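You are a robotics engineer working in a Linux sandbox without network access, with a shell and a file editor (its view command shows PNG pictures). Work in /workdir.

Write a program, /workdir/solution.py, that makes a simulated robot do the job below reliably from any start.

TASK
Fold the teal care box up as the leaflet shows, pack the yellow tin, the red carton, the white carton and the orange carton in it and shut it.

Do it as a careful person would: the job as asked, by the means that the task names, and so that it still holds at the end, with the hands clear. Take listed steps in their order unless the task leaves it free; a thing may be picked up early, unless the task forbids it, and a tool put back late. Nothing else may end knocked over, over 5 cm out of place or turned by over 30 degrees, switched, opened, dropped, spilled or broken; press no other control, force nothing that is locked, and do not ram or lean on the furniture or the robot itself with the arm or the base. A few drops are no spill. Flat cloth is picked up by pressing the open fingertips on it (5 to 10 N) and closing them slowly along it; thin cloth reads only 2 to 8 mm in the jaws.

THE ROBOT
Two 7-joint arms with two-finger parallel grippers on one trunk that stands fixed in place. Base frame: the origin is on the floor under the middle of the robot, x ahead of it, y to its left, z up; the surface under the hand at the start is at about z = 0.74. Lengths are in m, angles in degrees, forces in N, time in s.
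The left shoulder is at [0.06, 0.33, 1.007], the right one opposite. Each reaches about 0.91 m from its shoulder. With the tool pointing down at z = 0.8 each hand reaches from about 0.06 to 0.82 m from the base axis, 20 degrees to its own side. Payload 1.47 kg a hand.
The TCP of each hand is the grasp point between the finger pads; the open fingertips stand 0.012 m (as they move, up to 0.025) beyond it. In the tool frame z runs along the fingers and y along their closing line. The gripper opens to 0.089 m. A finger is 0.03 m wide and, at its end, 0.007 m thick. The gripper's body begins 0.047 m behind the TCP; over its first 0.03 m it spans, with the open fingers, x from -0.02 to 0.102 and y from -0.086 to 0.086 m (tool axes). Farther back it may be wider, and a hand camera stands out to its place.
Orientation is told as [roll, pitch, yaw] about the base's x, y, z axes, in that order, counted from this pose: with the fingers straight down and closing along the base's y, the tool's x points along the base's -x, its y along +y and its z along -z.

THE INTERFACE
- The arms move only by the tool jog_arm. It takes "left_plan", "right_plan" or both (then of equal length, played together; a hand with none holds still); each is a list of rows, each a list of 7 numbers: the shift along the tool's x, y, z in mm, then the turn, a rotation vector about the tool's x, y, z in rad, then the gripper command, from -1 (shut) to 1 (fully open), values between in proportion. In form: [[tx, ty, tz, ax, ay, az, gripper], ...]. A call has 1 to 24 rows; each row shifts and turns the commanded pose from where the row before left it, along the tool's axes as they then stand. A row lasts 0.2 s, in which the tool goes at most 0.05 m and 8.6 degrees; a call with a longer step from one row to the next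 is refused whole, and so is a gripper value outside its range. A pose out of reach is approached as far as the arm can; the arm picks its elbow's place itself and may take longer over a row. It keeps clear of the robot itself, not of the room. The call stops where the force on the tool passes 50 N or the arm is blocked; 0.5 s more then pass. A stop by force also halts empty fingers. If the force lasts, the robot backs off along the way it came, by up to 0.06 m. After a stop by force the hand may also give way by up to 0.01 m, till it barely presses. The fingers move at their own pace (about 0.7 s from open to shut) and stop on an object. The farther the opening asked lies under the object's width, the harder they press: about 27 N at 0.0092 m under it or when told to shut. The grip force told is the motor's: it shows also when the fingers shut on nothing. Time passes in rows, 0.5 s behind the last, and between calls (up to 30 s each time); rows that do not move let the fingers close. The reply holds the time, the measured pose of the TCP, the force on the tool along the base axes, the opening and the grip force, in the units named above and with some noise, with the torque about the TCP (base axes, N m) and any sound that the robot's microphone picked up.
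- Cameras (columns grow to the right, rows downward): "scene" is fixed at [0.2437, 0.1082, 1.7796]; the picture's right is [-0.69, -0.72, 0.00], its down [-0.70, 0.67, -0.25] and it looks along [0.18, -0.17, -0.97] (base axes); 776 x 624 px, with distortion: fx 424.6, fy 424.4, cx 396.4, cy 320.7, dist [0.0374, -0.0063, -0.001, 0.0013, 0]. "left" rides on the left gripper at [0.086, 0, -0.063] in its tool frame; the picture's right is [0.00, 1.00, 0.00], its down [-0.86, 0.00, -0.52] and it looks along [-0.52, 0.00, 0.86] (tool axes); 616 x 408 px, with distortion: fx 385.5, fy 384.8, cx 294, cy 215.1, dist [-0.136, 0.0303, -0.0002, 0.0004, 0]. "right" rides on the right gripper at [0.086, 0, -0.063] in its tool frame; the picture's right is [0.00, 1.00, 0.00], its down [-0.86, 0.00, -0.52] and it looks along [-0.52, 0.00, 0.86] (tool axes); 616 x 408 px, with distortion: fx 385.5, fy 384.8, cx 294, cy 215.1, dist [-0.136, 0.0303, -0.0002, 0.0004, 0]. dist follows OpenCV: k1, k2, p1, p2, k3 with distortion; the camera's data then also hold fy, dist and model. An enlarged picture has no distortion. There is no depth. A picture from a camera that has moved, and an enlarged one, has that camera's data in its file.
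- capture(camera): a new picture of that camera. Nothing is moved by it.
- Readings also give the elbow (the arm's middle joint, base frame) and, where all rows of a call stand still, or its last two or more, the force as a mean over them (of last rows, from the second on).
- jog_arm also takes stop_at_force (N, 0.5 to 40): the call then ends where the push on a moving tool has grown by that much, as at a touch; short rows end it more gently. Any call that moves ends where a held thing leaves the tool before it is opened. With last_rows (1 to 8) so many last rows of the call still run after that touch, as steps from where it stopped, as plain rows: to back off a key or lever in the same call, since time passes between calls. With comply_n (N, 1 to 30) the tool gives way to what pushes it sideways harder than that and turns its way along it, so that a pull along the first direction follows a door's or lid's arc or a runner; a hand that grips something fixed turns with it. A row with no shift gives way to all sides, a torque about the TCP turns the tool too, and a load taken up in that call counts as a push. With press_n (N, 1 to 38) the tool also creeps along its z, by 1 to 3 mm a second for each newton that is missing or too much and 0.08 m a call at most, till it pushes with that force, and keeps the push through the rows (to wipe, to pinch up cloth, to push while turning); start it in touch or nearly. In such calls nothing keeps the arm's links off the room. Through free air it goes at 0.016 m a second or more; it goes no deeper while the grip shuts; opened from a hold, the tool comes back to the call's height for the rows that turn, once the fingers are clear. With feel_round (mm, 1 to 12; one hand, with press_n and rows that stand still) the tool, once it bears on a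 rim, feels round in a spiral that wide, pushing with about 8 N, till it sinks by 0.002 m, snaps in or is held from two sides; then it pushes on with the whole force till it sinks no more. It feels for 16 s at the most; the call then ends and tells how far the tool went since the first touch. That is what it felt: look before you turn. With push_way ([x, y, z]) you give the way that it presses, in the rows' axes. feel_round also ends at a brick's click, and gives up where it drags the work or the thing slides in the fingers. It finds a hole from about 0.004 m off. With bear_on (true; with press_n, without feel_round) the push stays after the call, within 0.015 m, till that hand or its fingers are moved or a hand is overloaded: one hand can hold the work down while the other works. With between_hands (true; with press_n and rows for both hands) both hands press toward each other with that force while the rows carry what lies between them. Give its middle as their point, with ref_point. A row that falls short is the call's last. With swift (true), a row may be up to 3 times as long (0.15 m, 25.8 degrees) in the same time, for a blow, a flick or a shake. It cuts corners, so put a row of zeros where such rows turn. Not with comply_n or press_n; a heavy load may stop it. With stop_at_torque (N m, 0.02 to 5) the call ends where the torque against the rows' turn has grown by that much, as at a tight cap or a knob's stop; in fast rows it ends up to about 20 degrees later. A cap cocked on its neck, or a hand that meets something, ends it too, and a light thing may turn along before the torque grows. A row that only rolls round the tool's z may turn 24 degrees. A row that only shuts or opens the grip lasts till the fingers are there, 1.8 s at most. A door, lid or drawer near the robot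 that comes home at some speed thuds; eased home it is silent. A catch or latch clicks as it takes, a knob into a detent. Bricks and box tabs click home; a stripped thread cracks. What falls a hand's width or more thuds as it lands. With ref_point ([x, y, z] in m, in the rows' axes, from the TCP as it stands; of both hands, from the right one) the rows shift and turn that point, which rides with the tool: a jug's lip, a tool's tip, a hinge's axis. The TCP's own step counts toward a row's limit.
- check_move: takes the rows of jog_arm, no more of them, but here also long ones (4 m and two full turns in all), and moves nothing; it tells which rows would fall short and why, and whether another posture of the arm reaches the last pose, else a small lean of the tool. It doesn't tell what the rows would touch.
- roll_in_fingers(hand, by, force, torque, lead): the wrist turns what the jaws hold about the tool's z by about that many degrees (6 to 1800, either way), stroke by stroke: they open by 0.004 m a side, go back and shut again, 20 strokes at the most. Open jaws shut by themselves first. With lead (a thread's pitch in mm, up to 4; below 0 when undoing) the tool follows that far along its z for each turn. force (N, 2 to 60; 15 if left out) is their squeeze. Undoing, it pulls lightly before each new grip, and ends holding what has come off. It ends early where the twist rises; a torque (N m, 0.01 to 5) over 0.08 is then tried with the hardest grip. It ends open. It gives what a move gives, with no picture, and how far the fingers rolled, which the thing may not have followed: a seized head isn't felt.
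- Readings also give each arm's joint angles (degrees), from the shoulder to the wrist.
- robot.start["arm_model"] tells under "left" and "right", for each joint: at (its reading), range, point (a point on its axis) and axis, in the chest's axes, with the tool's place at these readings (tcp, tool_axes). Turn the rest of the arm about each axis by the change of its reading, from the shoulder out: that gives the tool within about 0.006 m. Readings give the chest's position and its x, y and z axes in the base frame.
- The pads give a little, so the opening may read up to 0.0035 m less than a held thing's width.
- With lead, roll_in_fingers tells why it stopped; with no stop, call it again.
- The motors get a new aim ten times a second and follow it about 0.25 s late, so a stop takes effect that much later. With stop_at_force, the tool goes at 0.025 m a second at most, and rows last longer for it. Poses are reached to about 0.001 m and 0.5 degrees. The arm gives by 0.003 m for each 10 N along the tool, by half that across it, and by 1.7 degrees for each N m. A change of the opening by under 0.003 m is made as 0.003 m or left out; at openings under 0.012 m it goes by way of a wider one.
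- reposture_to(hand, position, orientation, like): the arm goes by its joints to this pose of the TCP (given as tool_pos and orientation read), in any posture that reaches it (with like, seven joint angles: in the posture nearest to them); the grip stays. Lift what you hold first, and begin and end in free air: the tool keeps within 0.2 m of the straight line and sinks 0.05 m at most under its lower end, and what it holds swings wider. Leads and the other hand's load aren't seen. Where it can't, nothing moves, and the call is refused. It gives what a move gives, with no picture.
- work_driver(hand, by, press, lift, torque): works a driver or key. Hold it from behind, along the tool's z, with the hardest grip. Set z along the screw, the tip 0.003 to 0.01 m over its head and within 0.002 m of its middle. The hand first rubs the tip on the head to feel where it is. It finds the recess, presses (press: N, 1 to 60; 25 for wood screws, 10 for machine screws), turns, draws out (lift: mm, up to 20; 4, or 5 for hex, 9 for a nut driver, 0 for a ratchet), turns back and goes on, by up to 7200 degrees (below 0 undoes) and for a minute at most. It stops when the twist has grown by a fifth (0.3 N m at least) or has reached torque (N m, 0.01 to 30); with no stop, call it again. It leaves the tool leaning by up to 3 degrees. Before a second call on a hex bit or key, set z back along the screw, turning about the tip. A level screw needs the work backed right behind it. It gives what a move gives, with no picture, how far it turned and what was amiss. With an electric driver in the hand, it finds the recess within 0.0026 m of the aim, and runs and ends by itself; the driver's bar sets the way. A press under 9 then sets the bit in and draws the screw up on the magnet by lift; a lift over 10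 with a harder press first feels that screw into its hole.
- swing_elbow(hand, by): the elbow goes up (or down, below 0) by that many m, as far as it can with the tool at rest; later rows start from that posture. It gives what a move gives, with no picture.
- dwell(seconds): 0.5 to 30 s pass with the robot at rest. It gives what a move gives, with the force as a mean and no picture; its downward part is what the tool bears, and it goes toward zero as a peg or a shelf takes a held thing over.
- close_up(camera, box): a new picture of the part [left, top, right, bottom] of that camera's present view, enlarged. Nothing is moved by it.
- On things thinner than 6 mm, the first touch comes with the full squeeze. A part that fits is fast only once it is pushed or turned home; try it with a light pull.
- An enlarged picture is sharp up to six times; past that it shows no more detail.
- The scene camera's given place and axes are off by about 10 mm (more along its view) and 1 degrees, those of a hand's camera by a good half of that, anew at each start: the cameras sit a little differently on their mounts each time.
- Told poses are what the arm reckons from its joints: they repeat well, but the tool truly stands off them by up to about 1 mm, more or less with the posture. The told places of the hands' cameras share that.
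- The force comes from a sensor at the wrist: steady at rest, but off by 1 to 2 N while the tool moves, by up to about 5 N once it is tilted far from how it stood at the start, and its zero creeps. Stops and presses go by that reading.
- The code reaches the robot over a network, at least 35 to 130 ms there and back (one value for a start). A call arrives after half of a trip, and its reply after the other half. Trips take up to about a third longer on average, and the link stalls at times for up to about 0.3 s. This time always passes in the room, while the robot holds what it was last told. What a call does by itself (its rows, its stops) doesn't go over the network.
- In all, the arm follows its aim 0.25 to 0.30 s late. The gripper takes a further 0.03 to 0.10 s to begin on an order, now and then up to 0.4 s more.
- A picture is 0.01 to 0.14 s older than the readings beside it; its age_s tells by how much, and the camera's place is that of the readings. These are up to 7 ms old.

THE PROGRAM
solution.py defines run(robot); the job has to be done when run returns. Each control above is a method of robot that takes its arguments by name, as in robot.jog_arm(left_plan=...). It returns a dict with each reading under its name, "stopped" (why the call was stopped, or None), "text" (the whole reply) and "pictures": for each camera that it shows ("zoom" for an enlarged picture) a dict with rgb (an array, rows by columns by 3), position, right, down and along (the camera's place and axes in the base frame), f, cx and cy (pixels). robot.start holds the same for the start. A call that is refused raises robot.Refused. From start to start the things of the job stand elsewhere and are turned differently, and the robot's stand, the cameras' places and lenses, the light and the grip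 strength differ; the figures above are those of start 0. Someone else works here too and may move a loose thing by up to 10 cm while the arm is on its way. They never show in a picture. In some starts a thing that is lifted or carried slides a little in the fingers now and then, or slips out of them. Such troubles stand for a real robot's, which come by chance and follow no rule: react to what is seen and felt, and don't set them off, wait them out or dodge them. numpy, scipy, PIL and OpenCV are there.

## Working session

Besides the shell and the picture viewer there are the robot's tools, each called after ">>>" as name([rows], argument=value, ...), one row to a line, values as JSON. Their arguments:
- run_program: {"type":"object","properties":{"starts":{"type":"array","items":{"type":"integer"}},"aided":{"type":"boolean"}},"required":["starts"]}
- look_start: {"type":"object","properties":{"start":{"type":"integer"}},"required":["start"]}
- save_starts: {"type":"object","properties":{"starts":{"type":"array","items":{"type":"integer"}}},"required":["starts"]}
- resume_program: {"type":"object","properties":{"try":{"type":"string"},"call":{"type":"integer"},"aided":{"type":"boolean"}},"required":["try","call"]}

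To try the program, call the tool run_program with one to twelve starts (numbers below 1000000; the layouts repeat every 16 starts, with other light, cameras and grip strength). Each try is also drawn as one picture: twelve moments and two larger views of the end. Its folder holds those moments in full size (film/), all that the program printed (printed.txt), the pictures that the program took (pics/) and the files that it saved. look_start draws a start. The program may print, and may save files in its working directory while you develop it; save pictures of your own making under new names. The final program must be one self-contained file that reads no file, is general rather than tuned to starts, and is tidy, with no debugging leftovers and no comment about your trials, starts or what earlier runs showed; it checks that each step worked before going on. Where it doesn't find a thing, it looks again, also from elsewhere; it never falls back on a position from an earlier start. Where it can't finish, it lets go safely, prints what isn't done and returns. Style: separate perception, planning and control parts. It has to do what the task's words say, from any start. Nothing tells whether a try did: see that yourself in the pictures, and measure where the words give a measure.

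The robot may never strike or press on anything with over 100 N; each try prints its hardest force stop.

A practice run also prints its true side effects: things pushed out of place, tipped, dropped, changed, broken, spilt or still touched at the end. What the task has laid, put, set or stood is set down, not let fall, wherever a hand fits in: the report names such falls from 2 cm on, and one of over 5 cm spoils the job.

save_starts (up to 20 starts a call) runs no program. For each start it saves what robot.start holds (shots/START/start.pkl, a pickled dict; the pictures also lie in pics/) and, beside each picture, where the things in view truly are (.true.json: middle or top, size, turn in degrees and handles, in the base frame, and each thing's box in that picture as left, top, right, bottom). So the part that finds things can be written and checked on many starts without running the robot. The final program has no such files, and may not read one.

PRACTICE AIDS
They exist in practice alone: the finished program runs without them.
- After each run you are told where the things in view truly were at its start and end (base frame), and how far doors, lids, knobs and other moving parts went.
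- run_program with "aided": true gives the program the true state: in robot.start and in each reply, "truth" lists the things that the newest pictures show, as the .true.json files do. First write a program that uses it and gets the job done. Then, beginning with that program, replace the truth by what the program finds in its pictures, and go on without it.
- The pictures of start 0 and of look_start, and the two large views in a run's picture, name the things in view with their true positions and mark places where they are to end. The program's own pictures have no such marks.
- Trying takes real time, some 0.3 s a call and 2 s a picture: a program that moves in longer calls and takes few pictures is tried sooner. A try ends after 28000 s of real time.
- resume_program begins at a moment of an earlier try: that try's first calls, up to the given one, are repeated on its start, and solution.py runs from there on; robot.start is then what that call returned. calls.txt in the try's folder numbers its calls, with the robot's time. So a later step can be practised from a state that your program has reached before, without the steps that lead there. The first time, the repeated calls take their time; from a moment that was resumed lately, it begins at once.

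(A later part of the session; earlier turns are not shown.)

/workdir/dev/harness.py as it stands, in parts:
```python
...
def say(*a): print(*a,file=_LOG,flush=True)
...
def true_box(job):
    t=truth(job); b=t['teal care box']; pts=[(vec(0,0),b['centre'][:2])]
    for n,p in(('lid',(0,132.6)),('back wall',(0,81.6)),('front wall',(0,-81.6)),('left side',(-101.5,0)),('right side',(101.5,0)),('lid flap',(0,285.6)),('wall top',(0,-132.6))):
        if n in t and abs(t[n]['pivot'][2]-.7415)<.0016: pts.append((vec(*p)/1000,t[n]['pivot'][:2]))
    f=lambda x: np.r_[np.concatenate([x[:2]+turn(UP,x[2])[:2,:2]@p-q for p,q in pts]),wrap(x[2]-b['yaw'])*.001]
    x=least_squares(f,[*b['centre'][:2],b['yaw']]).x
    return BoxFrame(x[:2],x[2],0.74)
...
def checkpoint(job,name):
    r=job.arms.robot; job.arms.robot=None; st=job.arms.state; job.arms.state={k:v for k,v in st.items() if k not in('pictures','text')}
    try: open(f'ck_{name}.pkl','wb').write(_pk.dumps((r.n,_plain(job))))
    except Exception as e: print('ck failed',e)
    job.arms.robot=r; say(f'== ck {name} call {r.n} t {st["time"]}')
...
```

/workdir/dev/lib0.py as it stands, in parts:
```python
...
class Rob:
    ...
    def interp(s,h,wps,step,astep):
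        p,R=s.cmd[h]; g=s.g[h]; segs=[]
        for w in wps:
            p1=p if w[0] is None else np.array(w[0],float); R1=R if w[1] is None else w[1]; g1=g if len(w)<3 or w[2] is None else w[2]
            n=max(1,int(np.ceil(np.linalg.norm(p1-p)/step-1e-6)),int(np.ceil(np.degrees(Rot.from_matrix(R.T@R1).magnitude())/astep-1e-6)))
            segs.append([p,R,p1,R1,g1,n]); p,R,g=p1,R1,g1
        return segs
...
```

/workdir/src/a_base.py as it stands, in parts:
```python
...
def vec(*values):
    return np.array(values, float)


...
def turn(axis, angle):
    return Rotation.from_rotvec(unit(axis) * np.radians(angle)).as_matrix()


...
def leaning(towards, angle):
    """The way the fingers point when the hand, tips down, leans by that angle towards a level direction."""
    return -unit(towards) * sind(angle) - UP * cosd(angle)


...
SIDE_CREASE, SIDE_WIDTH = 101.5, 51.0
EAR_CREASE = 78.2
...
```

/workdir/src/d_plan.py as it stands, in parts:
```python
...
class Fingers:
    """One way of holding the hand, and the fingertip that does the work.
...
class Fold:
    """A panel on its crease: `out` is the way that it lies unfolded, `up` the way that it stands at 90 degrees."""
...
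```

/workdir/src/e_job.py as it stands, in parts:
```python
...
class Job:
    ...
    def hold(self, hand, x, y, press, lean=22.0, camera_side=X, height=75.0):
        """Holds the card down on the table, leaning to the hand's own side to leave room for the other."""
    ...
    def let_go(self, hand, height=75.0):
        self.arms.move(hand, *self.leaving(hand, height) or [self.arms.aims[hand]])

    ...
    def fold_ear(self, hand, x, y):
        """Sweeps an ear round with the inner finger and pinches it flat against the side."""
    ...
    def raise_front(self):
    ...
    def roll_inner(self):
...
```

```bash
cd /workdir && cat src/d_plan.py src/e_job.py
```

```text
# ---------------------------------------------------------------------------------------------------------------
# Planning: paths of the fingers in the box's frame
# ---------------------------------------------------------------------------------------------------------------

class Fingers:
    """One way of holding the hand, and the fingertip that does the work.

    With `finger` (the side that it is on) the working point is the lower edge of that finger's pad; without, it is
    the middle between the tips.
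    """

    HALF_WIDTH = 15.0
    PROFILE = [(0.0, 0.0), (4.0, 0.0), (7.0, 3.0), (13.0, 10.0)]   # (behind the pad, above the tip)

    def __init__(self, along, camera_side, opening=0.0, finger=None):
        self.along, self.camera_side, self.opening, self.finger = along, camera_side, opening, finger
        wide, across, _ = tool_axes(along, camera_side).T
        backs = [across, -across] if finger is None else [across * np.sign(across @ finger)]
        self.offset = along * fingertip_reach(opening) + np.mean(backs, axis=0) * opening / 2
        self.corners = np.array([wide * w + back * b - along * h for w in (-self.HALF_WIDTH, self.HALF_WIDTH)
                                 for back in backs for b, h in self.PROFILE])

    def opened(self, opening):
        return Fingers(self.along, self.camera_side, opening, self.finger)

    def extent(self, way):
        """How far the fingertip stands out from its working point in a direction."""
        return (self.corners @ way).max()

    def at(self, box, point, force=None):
        return Pose(box.world(point - self.offset), tool_axes(box.axes @ self.along, box.axes @ self.camera_side),
                    self.opening, None if force is None else box.axes @ force, box.world(point))

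    def point(self, box, pose):
        return box.local(pose.position) + self.offset


class Fold:
    """A panel on its crease: `out` is the way that it lies unfolded, `up` the way that it stands at 90 degrees."""

    def __init__(self, crease, out, up, width, moment):
        self.crease, self.out, self.up, self.width = crease, out, up, width
        self.moment = moment   # N mm: what the crease resists with

    def radial(self, angle):
        return self.out * cosd(angle) + self.up * sind(angle)

    def onwards(self, angle):
        return self.radial(angle + 90)

    def outside(self, gap, height):
        """A point beyond the free edge of the panel as it lies flat, at a height over the table."""
        return self.crease + self.out * (self.width + gap) + UP * (height - HALF_CARD)

    def contact(self, fingers, angle, overlap):
        """Where the fingertip is when it reaches that far past the free edge and just touches the panel."""
        onwards = self.onwards(angle)
        if fingers.along @ onwards < 0 and fingers.along @ self.out < 0 and angle < 90:
            side = unit(self.onwards(0) - fingers.along * (fingers.along @ self.onwards(0)))
            edge = self.crease + self.radial(angle) * self.width - onwards * HALF_CARD
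            return edge + fingers.along * overlap - side * fingers.extent(side)
        return self.face(fingers, angle, self.width - overlap)

    def face(self, fingers, angle, radius):
        """Where the fingertip is when it touches the panel's outer face."""
        onwards = self.onwards(angle)
        return self.crease + self.radial(angle) * radius - onwards * (HALF_CARD + fingers.extent(onwards))

    def push(self, angle, radius):
        return self.onwards(angle) * self.moment / radius

    def prising(self, box, fingers, contact, angle, grip):
        """From a touch on the flat panel's edge: press on that edge, and take it up along its arc by friction."""
        hinge = contact - self.out * self.width
        path = [fingers.at(box, contact, -self.out * grip)]
        for a in np.linspace(0, angle, 9)[1:]:
            bent = min(1.0, a / 20)
            path.append(fingers.at(box, hinge + self.radial(a) * self.width,
                                   -self.radial(a) * grip + self.push(a, self.width) * bent))
        return path

    def folding(self, box, fingers, first, last, overlap, grip=0.0):
        """Takes the panel along its arc, the fingertip first under its edge and then on its outer face."""
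        return [fingers.at(box, self.contact(fingers, a, overlap),
                           self.push(a, self.width - overlap) * min(1.0, (a - first) / 25)
                           - self.radial(a) * grip * max(0.0, 1 - a / 60))
                for a in arc(first, last)]

    def angle_at(self, fingers, point):
        """The panel's angle when its outer face lies against the fingertip."""
        arms = point + fingers.corners - self.crease
        reach, height = arms @ self.out, arms @ self.up
        return (np.degrees(np.arctan2(height, reach) + np.arcsin(HALF_CARD / np.hypot(reach, height)))).max()


def arc(first, last, step=9.0):
    return np.linspace(first, last, int(np.ceil(abs(last - first) / step)) + 1)


def flat_fold(x, y, out, width, moment=190.0):
    return Fold(vec(x, y, HALF_CARD), out, UP, width, moment)


def outer_pad(fold, camera_side, lean=3.5):
    """The open gripper with its outer finger's pad towards a panel's edge; the lean keeps the other finger clear."""
    return Fingers(leaning(fold.out, lean), camera_side, FULL_OPEN, fold.out)

# ---------------------------------------------------------------------------------------------------------------
# The job
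# ---------------------------------------------------------------------------------------------------------------

class Job:
    def __init__(self, robot):
        self.arms = Arms(robot)
        self.box = None

    @property
    def lid_hand(self):
        return "left" if self.box.side > 0 else "right"

    @property
    def front_hand(self):
        return "right" if self.box.side > 0 else "left"

    def own_side(self, hand):
        return Y if hand == self.lid_hand else -Y

    def tip_height(self, pose):
        """The height (mm) of the lower fingertip over the table."""
        return (self.box.local(pose.position)[2] + pose.axes[2, 2] * fingertip_reach(pose.opening)
                - abs(pose.axes[2, 1]) * pose.opening / 2)

    def raised(self, pose, height):
        """The pose, unloaded, with the fingertips at least at that height."""
        rise = max(0.0, height - self.tip_height(pose))
        return Pose(pose.position + UP * rise / 1000, pose.axes, pose.opening)

    def route(self, hand, pose, height=75.0):
        """Up, across and down to a pose."""
        return self.leaving(hand, height) + [self.raised(pose, height)] * int(self.tip_height(pose) < height - 5) + [pose]

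    def leaving(self, hand, height):
        """Takes the load off the hand, and only then lifts it."""
        here, path = self.arms.aims[hand], []
        if self.arms.loads.get(hand):
            here = self.arms.pose(hand)._replace(opening=here.opening)
            path = [here, here, self.raised(here, self.tip_height(here) + 4)]
        return path + [self.raised(here, height)] * 2 * int(self.tip_height(here) < height - 5)

    def travel(self, hand, pose, height=75.0):
        return self.arms.move(hand, *self.route(hand, pose, height))

    def tip(self, hand, fingers):
        return fingers.point(self.box, self.arms.pose(hand))

    def resistance(self, hand, way):
        """How hard the hand pushes in a direction of the box's frame."""
        return -self.arms.force(hand) @ self.box.axes @ way

    def holder(self, hand, lean=22.0, camera_side=X):
        return Fingers(leaning(self.own_side(hand), lean), camera_side)

    def hold(self, hand, x, y, press, lean=22.0, camera_side=X, height=75.0):
        """Holds the card down on the table, leaning to the hand's own side to leave room for the other."""
        fingers = self.holder(hand, lean, camera_side)
        spot = vec(x, y, 2 * HALF_CARD + fingers.extent(-UP) - 0.6)
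        self.travel(hand, fingers.at(self.box, spot + UP * 4), height)
        self.arms.move(hand, fingers.at(self.box, spot), fingers.at(self.box, spot, -UP * press), step=6)
        if self.resistance(hand, -UP) < press / 2:
            raise Trouble("found nothing to hold down")

    def let_go(self, hand, height=75.0):
        self.arms.move(hand, *self.leaving(hand, height) or [self.arms.aims[hand]])

    def meet_edge(self, hand, fold, fingers, grip):
        """Slides the fingertip over the table up to a flat panel's edge and presses on it. Tells where that is."""
        box, arms = self.box, self.arms
        self.travel(hand, fingers.at(box, fold.outside(6, 4)))
        arms.move(hand, fingers.at(box, fold.outside(6, -0.5), -UP * 3), step=6)
        height = self.tip(hand, fingers)[2]
        for gap in (0, -3, -6):
            arms.move(hand, fingers.at(box, fold.outside(gap, height), -UP * 2 - fold.out * grip), step=5)
            if self.resistance(hand, -fold.out) > grip / 2:
                return self.tip(hand, fingers)
        raise Trouble("did not meet the panel's edge")

    def prise(self, hand, fold, fingers, angle, grip):
        """Lifts a panel that lies flat on the table far enough for it to keep a bend. Tells if the edge stayed on."""
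        contact = self.meet_edge(hand, fold, fingers, grip)
        self.arms.move(hand, *fold.prising(self.box, fingers, contact, angle, grip))
        return self.resistance(hand, -fold.radial(angle - 20)) > 3.0

    def fold_over(self, hand, fold, overhangs, most, press):
        """Folds a side or a wing from flat to well past upright, so that it stands when it has sprung back."""
        box, arms = self.box, self.arms
        fingers = outer_pad(fold, self.own_side(hand))
        if overhangs:
            scoop = outer_pad(fold, self.own_side(hand), 12)
            self.travel(hand, scoop.at(box, fold.outside(8, -8)))
            path = fold.folding(box, scoop, 0, 45, 12, 6) + fold.folding(box, fingers, 0, most - 10, 11)[6:]
        else:
            if not self.prise(hand, fold, fingers, 45, 14):
                raise Trouble("the edge slipped off the finger")
            arms.move(hand, fingers.at(box, fold.outside(6, 36)), fingers.at(box, fold.outside(6, 4)))
            path = fold.folding(box, fingers, 18, most - 10, 11, 6)
        arms.move(hand, *path)
        arms.move(hand, fingers.at(box, fold.contact(fingers, most, 11), fold.onwards(most - 5) * press), step=4)
        self.angle = fold.angle_at(fingers, self.tip(hand, fingers))
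        arms.move(hand, *[fingers.at(box, fold.contact(fingers, a, 11)) for a in arc(most - 15, 70, 20)])

    def fold_ear(self, hand, x, y):
        """Sweeps an ear round with the inner finger and pinches it flat against the side."""
        box, arms = self.box, self.arms
        fold = Fold(vec(x * SIDE_CREASE, y * EAR_CREASE, 20), y * Y, -x * X, 59, 60)

        def sweeping(angle, radius, outside):
            fingers = Fingers(turn(Y, x * np.interp(angle, [45, 135], [3, 0])) @ leaning(-Y, 12), -Y, 0.0, -x * X)
            point = fold.face(fingers, angle, radius) + UP * np.interp(angle, [30, 90], [-7, 0])
            return fingers.opened(max(0.0, outside - x * point[0])).at(box, point)

        path = [sweeping(angle, np.interp(angle, [30, 90, 160], [54, 44, 33]), np.interp(angle, [130, 160], [120, 108]))
                for angle in arc(-28, 160, 15)]
        arms.move(hand, *self.route(hand, path[0], 80), *path[1:])
        fingers, middle = Fingers(leaning(-Y, 12), -Y), vec(x * 100, y * 46, 22)
        arms.move(hand, fingers.at(box, middle), rest=2)
        self.pinch = arms.opening(hand)
        arms.move(hand, *[fingers.opened(34).at(box, middle)] * 3, *[sweeping(angle, 30, 120) for angle in (135, 115, 95, 70)])

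    def raise_front(self):
        box, arms, hand = self.box, self.arms, self.front_hand
        inner = flat_fold(0, -136, -Y, 52.7)
        pad = outer_pad(inner, X)
        if not self.prise(hand, inner, pad, 70, 11):
            raise Trouble("the edge slipped off the finger")
        wall = flat_fold(0, -END_CREASE, -Y, 103)
        fingers = Fingers(leaning(-Y, 20), X, 30, Y)
        arms.move(hand, pad.at(box, self.tip(hand, pad) - Y * 35 + UP * 5), pad.at(box, wall.outside(35, 50)))
        arms.move(hand, fingers.at(box, wall.outside(32, 50)), fingers.at(box, wall.outside(25, 13)), rest=1)
        path = []
        for angle in arc(12, 104):
            wall.width = np.interp(angle, [12, 45], [103, 97])
            wider = fingers.opened(np.interp(angle, [21, 75], [30, 48]))
            point = wall.contact(wider, angle, np.interp(angle, [12, 75], [15, 20]))
            path.append(wider.at(box, point, wall.push(angle, 80) * min(1.0, (angle - 12) / 25)))
        arms.move(hand, *path)

    def roll_inner(self):
        box, arms, hand = self.box, self.arms, self.front_hand
        roll, top = Fold(vec(0, -78.2, 54), UP, Y, 49, 190), vec(0, -83.6, 52)
        path = []
        for angle in (60, 75, 90, 105, 115, 125, 135, 145, 155):
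            lean = np.interp(angle, [85, 155], [20, -16])
            fingers = Fingers(leaning(-Y, lean), X, 48, Y)
            point = roll.face(fingers, angle, np.interp(angle, [60, 100, 145], [28, 35, 44]))
            if angle > 85:
                fingers = fingers.opened((point[1] - top[1]) / cosd(lean) if lean > 0
                                         else (point - top) @ vec(0, cosd(lean), sind(lean)))
            force = roll.push(angle, 36) if angle < 100 else -UP * np.interp(angle, [105, 125, 155], [7, 6, 0])
            path.append(fingers.at(box, point, force))
        arms.move(hand, *path)
        path = []
        for lean, opening in ((-16, 32), (-12, 27), (-8, 22), (-4, 16), (0, 11), (3, 11)):
            fingers = Fingers(leaning(-Y, lean), X, opening, -Y)
            arms.move(hand, fingers.at(box, top + fingers.along * 36, -UP - Y * 2)._replace(opening=0.0), rest=1)
        self.pinch = arms.opening(hand)
        fingers = Fingers(-UP, X)
        arms.move(hand, fingers.opened(36).at(box, vec(0, -78.2, 18)), rest=2)
        arms.move(hand, fingers.opened(36).at(box, vec(0, -78.2, 62)), fingers.at(box, vec(0, -77, 62)), rest=2)
        arms.move(hand, fingers.at(box, vec(0, -77, 54.5)), fingers.at(box, vec(0, -77, 54.2), -UP * 20), step=4, rest=1)
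        arms.move(hand, fingers.at(box, vec(0, -77, 75)))

    def drag(self, target):
        box, arms = self.box, self.arms
        spots = {self.front_hand: vec(-30, -30, 3.4), self.lid_hand: vec(-30, 200, 3.4)}
        fingers = {hand: self.holder(hand, 15) for hand in HANDS}
        arms.follow({hand: [fingers[hand].at(box, spots[hand] + UP * up) for up in (80, 4)] for hand in HANDS})
        arms.follow({hand: [fingers[hand].at(box, spots[hand], -UP * press) for press in (0, 12)] for hand in HANDS}, step=6)
        path = {}
        for hand in HANDS:
            way = unit(box.local(target.world(spots[hand])) - spots[hand])
            path[hand] = [fingers[hand].at(target, spots[hand] + way * 3, -UP * 12 + way * 5)]
        arms.follow(path, step=8)
        arms.follow({hand: [fingers[hand].at(target, spots[hand] + UP * up) for up in (2, 80)] for hand in HANDS})
```

```bash
cd /workdir && cat dev/build.py dev/x8.py dev/x7.py dev/reach.py dev/l; cat dev/harness.py 2>/dev/null
```

```text
#!/usr/bin/env python3
# build.py final | build.py experiment.py [run_prefix checkpoint [run_prefix2 call]]
import sys,glob,base64,pickle
s=''.join(open(f).read() for f in sorted(glob.glob('/workdir/src/*.py')))
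def find(run,name): return glob.glob(f'/workdir/runs/{run}*/**/{name}',recursive=True)[0]
if sys.argv[1]!='final':
    ck=None
    if len(sys.argv)>2:
        f=find(sys.argv[2],f'ck_{sys.argv[3]}.pkl'); n,j=pickle.load(open(f,'rb'))
        if len(sys.argv)>4:
            n=int(sys.argv[5]); e=[e for e in pickle.load(open(find(sys.argv[4],'log.pkl'),'rb')) if e[0]<=n][-1]
            arms=j[2]['arms'][2]; arms['aims']=e[2]; arms['state'].update(e[3])
        ck=base64.b64encode(pickle.dumps((n,j))).decode(); print(f,'call',n)
    s+=open('/workdir/dev/harness.py').read()+f'\nCK={ck!r}\n'+open('/workdir/dev/'+sys.argv[1]).read()
compile(s,'solution.py','exec'); open('/workdir/solution.py','w').write(s)
def experiment(job):
    a=job.arms; job.box=true_box(job); F,L=job.front_hand,job.lid_hand
    for x in(-1,1): job.fold_ear(F,x,-1); say(job.pinch)
    job.hold(L,0,175,25,25,Y,20)
    for x in(1,-1): job.fold_ear(F,x,1); say(job.pinch)
    job.let_go(F,80); job.hold(L,0,38,25,25,Y,80)
    job.box=B=true_box(job); checkpoint(job,'ears')
    job.raise_front(); checkpoint(job,'front')
    job.roll_inner(); say('pinch',job.pinch,'clicks',a.clicks)
    job.box=B=true_box(job); checkpoint(job,'seated')
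def chain(x,b,th=None):
    back=flat_fold(x,END_CREASE,Y,51,220)
    lid=Fold(back.crease+back.radial(b)*51,Y,UP,153,210)
    if th is None: return lid
    return Fold(lid.crease+lid.radial(b+th)*153,Y,UP,43.5,200)
def experiment(job):
    a=job.arms; job.box=B=true_box(job); F,L=job.front_hand,job.lid_hand
    job.hold(F,-30,5,18)
    checkpoint(job,'pinned')
    fg=Fingers(leaning(-X,40),Y,0)
    job.travel(L,fg.at(B,vec(-155,215,-14)),40)
    a.move(L,fg.at(B,vec(-132,215,-14)))
    a.move(L,fg.at(B,vec(-128,214,6)))
    for b,th,s,x in((10,5,80,-118),(20,11,80,-112),(32,18,75,-108),(45,24,70,-100)):
        lid=chain(x,b); fg=Fingers(leaning(unit(-X*(45-b)+Y*(b-10)),45),Y*(45-b)+X*(b-10),0)
        a.move(L,fg.at(B,lid.face(fg,b+th,s)))
    for b,th,s,x in((56,26,55,-70),(66,24,35,-40),(78,20,15,-10),(85,18,5,0),(91,15,0,0)):
        lid=chain(x,b)
        a.move(L,fg.at(B,lid.face(fg,b+th,s),lid.onwards(b+th)*220*b/90/(s+51)))
    checkpoint(job,'up'); snap(job)
    for b in (75,60,45):
        lid=chain(0,b)
        a.move(L,fg.at(B,lid.face(fg,b+15,0)))
    a.move(L,fg.at(B,vec(0,230,40)),rest=3)
    checkpoint(job,'released'); snap(job)
import pickle,glob,numpy as np
exec(''.join(open(f).read() for f in sorted(glob.glob('/workdir/src/*.py'))))
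np.set_printoptions(precision=3,suppress=True,linewidth=150)
def load(s): return pickle.load(open(f'/workdir/shots/{s}/start.pkl','rb'))
def margin(k,pose):
    """how much further (m) the pose could be from the shoulder, level"""
    sh=k.points[1]; d=pose.position-sh; d[2]=0; d=unit(d); best=-1
    lo,hi=-.1,.25
    def ok(t):
        p=pose._replace(position=pose.position+d*t)
        return min(k.inverse(p,np.radians(Arms.HOME_JOINTS+vec(0,0,0,0,0,0,r)),60)[1] for r in(-110,0,110))<1e-3
    for _ in range(7):
        m=(lo+hi)/2
        if ok(m): lo=m
        else: hi=m
    return lo
if __name__=='__main__':
    st=load(3); k=Kinematics(st,'right'); print(k.points,k.axes,np.degrees(k.limits),k.tcp,sep='\n')
    for bx,by,ly,z in((.583,-.14,12,80),(.583,-.14,12,13),(.583,-.14,22,80),(.583,-.14,22,13),(.57,-.15,22,80)):
        B=BoxFrame((bx,by),1,.74); fg=Fingers(turn(Y,3)@leaning(-Y,ly),-Y,0.,-X)
        print(bx,by,ly,z,round(margin(k,fg.at(B,vec(149,109,z))),3))
#!/bin/bash
d=$(ls -d /workdir/runs/* | tail -${2:-1} | head -1); echo $d; cat $(find $d -name log.txt) | tail -n +${1:-1}

# ======== dev harness ========
import pickle as _pk, base64 as _b64, traceback as _tb
np.set_printoptions(precision=1,suppress=True,linewidth=160)
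import sys as _sys
_LOG=open('log.txt','w')
def say(*a): print(*a,file=_LOG,flush=True)
class _Spy:
    def __init__(s,robot,n): s.r=robot; s.start=robot.start; s.Refused=robot.Refused; s.n=n; s.log=[]; s.job=None; s.truth=robot.start.get('truth')
    def __getattr__(s,name):
        f=getattr(s.r,name)
        def g(**k):
            r=f(**k); s.n+=name!='check_move'
            if 'truth' in r: s.truth=r['truth']
            extra=[l for l in r['text'].split('\n') if not l.startswith(('left_','right_','chest','time','left joints','right joints')) and 'times; it' not in l and not l.startswith(('the things','truth'))]
            extra=[l[:170] for l in extra if l.strip() and 'changed by as much' not in l and 'stops so far' not in l]
            if s.job and 'left_tool_pos' in r and name not in('capture','close_up'):
                s.job.arms.state.update(r); fr=_sys._getframe(1); names=[]
                while fr:
                    if fr.f_code.co_name not in('call','follow','move','experiment','run','travel','<module>') and isinstance(fr.f_locals.get('self'),(Job,Arms)): names.append(fr.f_code.co_name)
                    fr=fr.f_back
                rep(s.job,'<'.join(names[:2])+('!' if r['stopped'] else ''),*[h for h in HANDS if h+'_plan' in k or k.get('hand')==h])
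                s.log.append((s.n,name,dict(s.job.arms.aims),{a:b for a,b in r.items() if a not in('pictures','text')}))
            if extra and name not in('capture','close_up'): say('   !',extra)
            return r
        return g
SHORT={'left side':'ls','right side':'rs','left front ear':'lfe','right front ear':'rfe','left back ear':'lbe','right back ear':'rbe','front wall':'fw','wall top':'wt','inner wall':'iw','back wall':'bw','lid':'lid','lid flap':'flap','left lid wing':'lw','right lid wing':'rw'}
def truth(job): return {t['name'].replace('teal care box ',''):t for t in (job.arms.robot.truth or [])}
_last={}
def _f(v,n=1): return '['+' '.join(f'{x:.{n}f}' for x in v)+']'
def rep(job,tag,*hands):
    t=truth(job); b=t.get('teal care box'); s=f"{job.arms.robot.n} {job.arms.state['time']:.0f}s {tag}"
    if job.box:
        for h in hands:
            p=job.arms.pose(h); s+=f" |{'L' if h==job.lid_hand else 'F'} {_f(job.box.local(p.position+p.axes[:,2]*fingertip_reach(p.opening)/1000))} F{_f(job.box.axes.T@job.arms.force(h))} w{job.arms.opening(h):.0f}"
    s+=' |'
    for n,v in sorted(t.items()):
        if 'now' in v and abs(v['now']-_last.get(n,0))>1.2: s+=f" {SHORT[n]}={v['now']:.0f}"; _last[n]=v['now']
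    if b and job.box:
        d=f" d{_f(job.box.local(b['centre'])[:2],0)} {wrap(b['yaw']-job.box.yaw):.0f}".replace('-0','0')+(f" tilt{b['tilt']}" if b['tilt'] else '')
        if d!=_last.get('d'): s+=d; _last['d']=d
    say(s)
def true_box(job):
    t=truth(job); b=t['teal care box']; pts=[(vec(0,0),b['centre'][:2])]
    for n,p in(('lid',(0,132.6)),('back wall',(0,81.6)),('front wall',(0,-81.6)),('left side',(-101.5,0)),('right side',(101.5,0)),('lid flap',(0,285.6)),('wall top',(0,-132.6))):
        if n in t and abs(t[n]['pivot'][2]-.7415)<.0016: pts.append((vec(*p)/1000,t[n]['pivot'][:2]))
    f=lambda x: np.r_[np.concatenate([x[:2]+turn(UP,x[2])[:2,:2]@p-q for p,q in pts]),wrap(x[2]-b['yaw'])*.001]
    x=least_squares(f,[*b['centre'][:2],b['yaw']]).x
    return BoxFrame(x[:2],x[2],0.74)
def snap(job,point=(0,0,0),half=0.2):
    c=job.scene0; d=job.box.world(point)-c['position']; z=d@c['along']; u=c['cx']+c['f']*(d@c['right'])/z; v=c['cy']+c['f']*(d@c['down'])/z; w=c['f']*half/z
    job.arms.robot.close_up(camera='scene',box=[int(max(0,u-w)),int(max(0,v-w*.8)),int(min(775,u+w)),int(min(623,v+w*.8))])
def checkpoint(job,name):
    r=job.arms.robot; job.arms.robot=None; st=job.arms.state; job.arms.state={k:v for k,v in st.items() if k not in('pictures','text')}
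    try: open(f'ck_{name}.pkl','wb').write(_pk.dumps((r.n,_plain(job))))
    except Exception as e: print('ck failed',e)
    job.arms.robot=r; say(f'== ck {name} call {r.n} t {st["time"]}')
def _plain(o):
    if isinstance(o,tuple) and hasattr(o,'_fields'): return ('@nt',type(o).__name__,[_plain(x) for x in o])
    if isinstance(o,dict): return {k:_plain(v) for k,v in o.items()}
    if isinstance(o,list): return [_plain(v) for v in o]
    if type(o).__name__ in globals() and isinstance(globals()[type(o).__name__],type) and hasattr(o,'__dict__'): return ('@ob',type(o).__name__,{k:_plain(v) for k,v in o.__dict__.items() if not(k=='arms' and type(o).__name__!='Job')})
    return o
def _live(o):
    if isinstance(o,tuple) and len(o)==3 and isinstance(o[0],str) and o[0]=='@nt': return globals()[o[1]](*[_live(x) for x in o[2]])
    if isinstance(o,tuple) and len(o)==3 and isinstance(o[0],str) and o[0]=='@ob':
        x=object.__new__(globals()[o[1]]); x.__dict__.update({k:_live(v) for k,v in o[2].items()}); return x
    if isinstance(o,dict): return {k:_live(v) for k,v in o.items()}
    if isinstance(o,list): return [_live(v) for v in o]
    return o
def run(robot):
    if CK:
        n,j=_pk.loads(_b64.b64decode(CK)); job=_live(j); spy=_Spy(robot,n); job.arms.robot=spy
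        if hasattr(job,'eyes'): job.eyes.arms=job.arms
    else:
        spy=_Spy(robot,0); job=Job(spy); job.scene0={k:v for k,v in robot.start['pictures']['scene'].items() if k!='rgb'}
    spy.job=job
    try: experiment(job)
    except Exception: print(_tb.format_exc()[-900:])
    open('log.pkl','wb').write(_pk.dumps(_plain([list(x) for x in spy.log])))
```

View /workdir/start0/pics/000_scene.png

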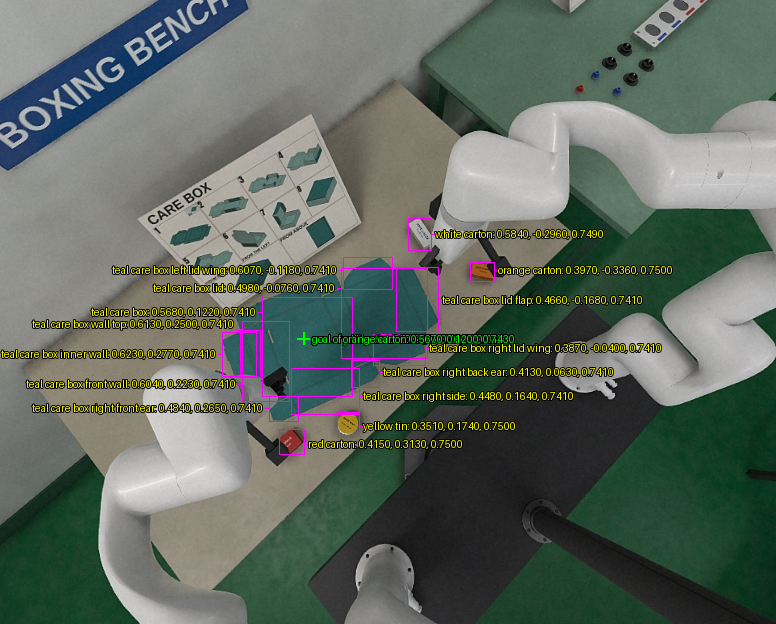

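```bash
cd /workdir && dev/l; ls runs/030_start3 runs/030_start3/*; cat shots/3/pics/000_scene.true.json 2>/dev/null | head -c 3500; ls shots/3 shots/3/pics
```

```text
/workdir/runs/030_start3
22 56s fold_ear |F [-96.0 -50.0 19.9] F[-0.2 0.0 0.4] w24 | lbe=-12 lfe=157 ls=84 rbe=-7 rs=76 d[0 0] 0
23 57s fold_ear |F [-99.2 -47.4 20.8] F[2.7 -1.5 -0.1] w9 | lfe=172 ls=89
24 60s fold_ear |F [-99.6 -105.1 17.2] F[0.1 -0.0 0.1] w41 | lfe=90 ls=74
9.1
25 66s fold_ear |F [96.1 -49.4 19.2] F[0.6 -0.9 -0.4] w22 | rfe=159 rs=85
26 67s fold_ear |F [98.6 -48.4 20.1] F[-2.2 -3.6 0.0] w9 | rfe=172 rs=89
27 70s fold_ear |F [99.7 -105.5 16.9] F[-0.1 -0.1 -0.1] w41 | rfe=92 rs=74
9.1
28 73s hold |L [-0.4 175.1 12.0] F[0.8 0.6 -0.4] w0 |
29 75s hold |L [-0.6 174.9 8.4] F[-0.3 1.5 25.6] w0 |
30 78s fold_ear |F [139.8 108.7 79.6] F[-0.0 -0.2 -0.1] w0 |
   ! ['right hand out of reach, approached as far as the arm can: row 9 (row 9: the arm is stretched; short by 0.009 m and 0.0 degrees)']
runs/030_start3/calls.txt
runs/030_start3/film.png
runs/030_start3/log.pkl
runs/030_start3/log.txt
runs/030_start3/printed.txt
runs/030_start3/solution.py

runs/030_start3:
calls.txt
film
film.png
log.pkl
log.txt
printed.txt
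solution.py

runs/030_start3/film:
00_49s.png
01_49s.png
02_56s.png
03_56s.png
04_66s.png
05_66s.png
06_73s.png
07_73s.png
08_78s.png
09_78s.png
10_78s.png
11_78s.png
{"time_s": 0.0, "things": [{"name": "teal care box", "centre": [0.612, -0.19, 0.741], "size": [0.203, 0.163, 0.003], "yaw": 3.0, "tilt": 0, "foot_top_z": [0.74, 0.743], "box": [382, 286, 498, 423]}, {"name": "yellow tin", "centre": [0.72, 0.224, 0.75], "size": [0.052, 0.052, 0.02], "yaw": 55.0, "tilt": 0, "foot_top_z": [0.74, 0.76], "box": [205, 219, 238, 251]}, {"name": "teal care box inside", "top": [0.612, -0.188, 0.743], "size": [0.176, 0.126], "yaw": 3.0}, {"name": "red carton", "centre": [0.524, 0.265, 0.75], "size": [0.07, 0.042, 0.02], "yaw": 102.0, "tilt": 0, "foot_top_z": [0.74, 0.76], "box": [141, 325, 188, 352]}, {"name": "white carton", "centre": [0.505, -0.397, 0.749], "size": [0.08, 0.036, 0.018], "yaw": 117.0, "tilt": 0, "foot_top_z": [0.74, 0.758], "box": [522, 430, 569, 462]}, {"name": "orange carton", "centre": [0.712, -0.453, 0.75], "size": [0.06, 0.034, 0.02], "yaw": 111.0, "tilt": 0, "foot_top_z": [0.74, 0.76], "box": [585, 321, 627, 346]}, {"name": "teal care box left front ear", "centre": [0.49, -0.304, 0.741], "handles": [[0.502, -0.326, 0.741]], "moves": "turns", "axis": [-1.0, -0.05, 0.0], "pivot": [0.488, -0.274, 0.741], "now": -0.0, "shut_open": [90.0, 0.0], "box": [471, 424, 511, 456]}, {"name": "teal care box inner wall", "centre": [0.62, -0.354, 0.741], "handles": [[0.621, -0.372, 0.741]], "moves": "turns", "axis": [-1.0, -0.05, 0.0], "pivot": [0.619, -0.329, 0.741], "now": -0.0, "shut_open": [90.0, 0.0], "box": [513, 313, 559, 431]}, {"name": "teal care box wall top", "centre": [0.619, -0.326, 0.741], "moves": "turns", "axis": [-1.0, -0.05, 0.0], "pivot": [0.618, -0.323, 0.741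], "now": -0.0, "shut_open": [90.0, 0.0], "box": [509, 312, 531, 427]}, {"name": "teal care box front wall", "centre": [0.617, -0.297, 0.741], "moves": "turns", "axis": [-1.0, -0.05, 0.0], "pivot": [0.616, -0.272, 0.741], "now": -0.0, "shut_open": [90.0, 0.0], "box": [478, 304, 528, 429]}, {"name": "teal care box left lid wing", "centre": [0.485, 0.017, 0.741], "handles": [[0.469, 0.028, 0.741]], "moves": "turns", "axis": [-0.05, 1.0, 0.0], "pivot": [0.505, 0.014, 0.741], "now": 0.0, "shut_open": [90.0, 0.0], "box": [267, 377, 349, 414]}, {"name": "teal care box lid flap", "centre": [0.597, 0.116, 0.741], "handles": [[0.597, 0.13, 0.741]], "moves": "turns", "axis": [1.0, 0.05, 0.0], "pivot": [0.598, 0.095, 0.741], "now": 0.0, "shut_open": [90.0, 0.0], "box": [240, 269, 288, 373]}, {"name": "teal care box left side", "centre": [0.485, -0.196, 0.741], "moves": "turns", "axis": [-0.05, 1.0, 0.0], "pivot": [0.511, -0.195, 0.741], "now": 0.0, "shut_open": [90.0, 0.0], "box": [377, 403, 476, 452]}, {"name": "teal care box lid", "centre": [0.602, 0.019, 0.741], "moves": "turns", "axis": [1.0, 0.05, 0.0], "pivot": [0.606, -0.058, 0.741], "now": 0.0, "shut_open": [90.0, 0.0], "box": [262, 266, 375, 395]}, {"name": "teal care box left back ear", "centre": [0.48, -0.09, 0.741], "handles": [[0.489, -0.067, 0.741]], "moves": "turns", "axis": [1.0, 0.05, 0.0], "pivot": [0.481, -0.118, 0.741], "now": 0.0, "shut_open": [90.0, 0.0], "box": [344, 399, 383, 433]}, {"name": "teal care box right front ear", "centre": [0.744, -0.291, 0.741], "handles": [[0.741, -0.314, 0.741]], "moves": "turns", "axis": [-1.0, -0.05, 0.0], "pivot": [0.743, -0.262, 0.741], "now": -0.0, "shut_open": [90.0, 0.0], "box": [496, 277, 535, 309]}]}shots/3:
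pics
start.pkl

shots/3/pics:
000_left.json
000_left.png
000_left.true.json
000_right.json
000_right.png
000_right.true.json
000_scene.json
000_scene.png
000_scene.true.json
```

```bash
cd /workdir && python3 - <<'E'
s=open('src/e_job.py').read()
s=s.replace("""        fold = Fold(vec(x * SIDE_CREASE, y * EAR_CREASE, 20), y * Y, -x * X, 59, 60)
""","""        fold = Fold(vec(x * SIDE_CREASE, y * EAR_CREASE, 20), y * Y, -x * X, 59, 60)
        along = leaning(-Y, 22 if y > 0 else 12)
""")
s=s.replace("turn(Y, x * np.interp(angle, [45, 135], [3, 0])) @ leaning(-Y, 12), -Y","turn(Y, x * np.interp(angle, [45, 135], [3, 0])) @ along, -Y")
s=s.replace("fingers, middle = Fingers(leaning(-Y, 12), -Y), vec","fingers, middle = Fingers(along, -Y), vec")
open('src/e_job.py','w').write(s)
E
cat > dev/x8.py <<'E'
def experiment(job):
    a=job.arms; job.box=true_box(job); F,L=job.front_hand,job.lid_hand
    for x in(1,-1): job.fold_ear(F,x,1); say(job.pinch)
    job.let_go(F,80); job.hold(L,0,38,25,25,Y,80)
    job.box=B=true_box(job); checkpoint(job,'ears')
    job.raise_front(); checkpoint(job,'front')
    job.roll_inner(); say('pinch',job.pinch,'clicks',a.clicks)
    job.box=B=true_box(job); checkpoint(job,'seated')
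E
python3 dev/build.py x8.py 026 sides 030 29
```

```text
/workdir/runs/026_start3/ck_sides.pkl call 29
```

>>> resume_program(try="030_start3", call=29, aided=true)

```text
start 3: the program ran to its end; ended at 98 s after 8 calls; force stops 1, the hardest at 56 N; side effects: care box left back ear is still touched; picture: runs/031_start3/film.png
truly, at the start (base frame, m): teal care box middle [0.612, -0.19, 0.741], turned 3.0 degrees; yellow tin middle [0.72, 0.224, 0.75], turned 55.0 degrees; teal care box inside top [0.612, -0.188, 0.743], turned 3.0 degrees; red carton middle [0.524, 0.265, 0.75], turned 102.0 degrees; white carton middle [0.505, -0.397, 0.749], turned 117.0 degrees; orange carton middle [0.712, -0.453, 0.75], turned 111.0 degrees; teal care box left front ear middle [0.49, -0.304, 0.741], turned to -0.0 degrees (shut 90.0, open 0.0); teal care box inner wall middle [0.62, -0.354, 0.741], turned to -0.0 degrees (shut 90.0, open 0.0); teal care box wall top middle [0.619, -0.326, 0.741], turned to -0.0 degrees (shut 90.0, open 0.0); teal care box front wall middle [0.617, -0.297, 0.741], turned to -0.0 degrees (shut 90.0, open 0.0); teal care box left lid wing middle [0.485, 0.017, 0.741], turned to 0.0 degrees (shut 90.0, open 0.0); teal care box lid flap middle [0.597, 0.116, 0.741], turned to 0.0 degrees (shut 90.0, open 0.0); teal care box left side middle [0.485, -0.196, 0.741], turned to 0.0 degrees (shut 90.0, open 0.0); teal care box lid middle [0.602, 0.019, 0.741], turned to 0.0 degrees (shut 90.0, open 0.0); teal care box left back ear middle [0.48, -0.09, 0.741], turned to 0.0 degrees (shut 90.0, open 0.0); teal care box right front ear middle [0.744, -0.291, 0.741], turned to -0.0 degrees (shut 90.0, open 0.0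)
truly, at the end (base frame, m): teal care box middle [0.56, -0.142, 0.741], turned 2.0 degrees; yellow tin middle [0.72, 0.224, 0.75], turned 55.0 degrees; teal care box inside top [0.56, -0.14, 0.743], turned 2.0 degrees; red carton middle [0.524, 0.265, 0.75], turned 102.0 degrees; white carton middle [0.505, -0.397, 0.749], turned 117.0 degrees; orange carton middle [0.712, -0.453, 0.75], turned 111.0 degrees; teal care box left back ear middle [0.48, -0.066, 0.772], turned to 90.3 degrees (shut 90.0, open 0.0); teal care box right back ear middle [0.64, -0.062, 0.774], turned to 92.8 degrees (shut 90.0, open 0.0); teal care box back wall middle [0.557, -0.034, 0.742], turned to 0.0 degrees (shut 90.0, open 0.0); teal care box left side middle [0.454, -0.145, 0.767], turned to 79.3 degrees (shut 90.0, open 0.0); teal care box right side middle [0.67, -0.138, 0.766], turned to 72.2 degrees (shut 90.0, open 0.0); teal care box right front ear middle [0.644, -0.216, 0.775], turned to 91.8 degrees (shut 90.0, open 0.0); teal care box left front ear middle [0.485, -0.222, 0.772], turned to 89.9 degrees (shut 90.0, open 0.0); teal care box left lid wing middle [0.437, 0.067, 0.742], turned to 0.3 degrees (shut 90.0, open 0.0); teal care box lid middle [0.554, 0.067, 0.742], turned to -0.0 degrees (shut 90.0, open 0.0); teal care box front wall middle [0.564, -0.249, 0.742], turned to 0.1 degrees (shut 90.0, open 0.0)
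truly, parts that move: teal care box left front ear turns from 90 (shut) to 0 (open) degrees: -0 at the start, -12.2 to 172 on the way, 89.9 at the end; teal care box inner wall turns from 90 (shut) to 0 (open) degrees: -0 at the start, -0 to -0 on the way, -0 at the end; teal care box wall top turns from 90 (shut) to 0 (open) degrees: -0 at the start, -0 to -0 on the way, -0 at the end; teal care box front wall turns from 90 (shut) to 0 (open) degrees: -0 at the start, -0 to 0.9 on the way, 0.1 at the end; teal care box left lid wing turns from 90 (shut) to 0 (open) degrees: 0 at the start, 0 to 0.3 on the way, 0.3 at the end; teal care box lid flap turns from 90 (shut) to 0 (open) degrees: 0 at the start, 0 to 0.3 on the way, 0.3 at the end; teal care box left side turns from 90 (shut) to 0 (open) degrees: 0 at the start, 0 to 90.4 on the way, 79.3 at the end; teal care box lid turns from 90 (shut) to 0 (open) degrees: 0 at the start, -0.4 to 0.9 on the way, -0 at the end
ob.let_go(F,80); job.hold(L,0,38,25,25,Y,80)
                      ~~~~~~~~^^^^^^^^^^^^^^^^^^^
  File "solution.py", line 449, in hold
    self.travel(hand, fingers.at(self.box, spot + UP * 4), height)
    ~~~~~~~~~~~^^^^^^^^^^^^^^^^^^^^^^^^^^^^^^^^^^^^^^^^^^^^^^^^^^^
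  File "solution.py", line 433, in travel
    return self.arms.move(hand, *self.route(hand, pose, height))
           ~~~~~~~~~~~~~~^^^^^^^^^^^^^^^^^^^^^^^^^^^^^^^^^^^^^^^
  File "solution.py", line 248, in move
    return self.follow({hand: poses}, **options)
           ~~~~~~~~~~~^^^^^^^^^^^^^^^^^^^^^^^^^^
  File "solution.py", line 229, in follow
    raise Trouble("the arm met something: " + why)
<run_path>.Trouble: the arm met something: stopped in row 11 (left hand): the force on the tool passed its limit at 56 N (the readings are from after the stop) (hand on the other arm); the commanded pose is now the measured one
```

```bash
cd /workdir && dev/l
```

```text
/workdir/runs/031_start3
30 80s fold_ear |F [96.3 48.0 19.5] F[-1.0 0.0 0.5] w24 | lbe=-12 rbe=168 rfe=92 rs=70 d[-18 -8] -4
31 81s fold_ear |F [95.1 53.0 20.2] F[-7.6 6.2 1.1] w9 | rbe=172 rs=86 d[-9 -6] -2
32 84s fold_ear |F [100.3 109.2 16.6] F[-0.2 -0.1 0.1] w39 | ls=76 rbe=93 rs=72
9.1
33 90s fold_ear |F [-97.1 49.3 19.3] F[-2.1 1.7 -0.5] w24 | lbe=157 lfe=90 ls=90 d[-8 -6] -2
34 91s fold_ear |F [-102.1 47.2 20.3] F[-4.1 3.3 -0.1] w10 | lbe=172 d[-5 -6] -2
35 94s fold_ear |F [-99.9 109.4 17.5] F[0.2 -0.1 -0.1] w40 | lbe=92 ls=75
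10.1
36 95s let_go |F [-99.9 108.6 81.0] F[-0.2 -0.2 -0.1] w40 |
37 98s hold! |L [1.9 35.2 49.1] F[-0.1 -0.4 -0.6] w0 | ls=80 d[-23 -2] 1
   ! ['stopped in row 11 (left hand): the force on the tool passed its limit at 56 N (the readings are from after the stop) (hand on the other arm); the commanded pose is now th']
```

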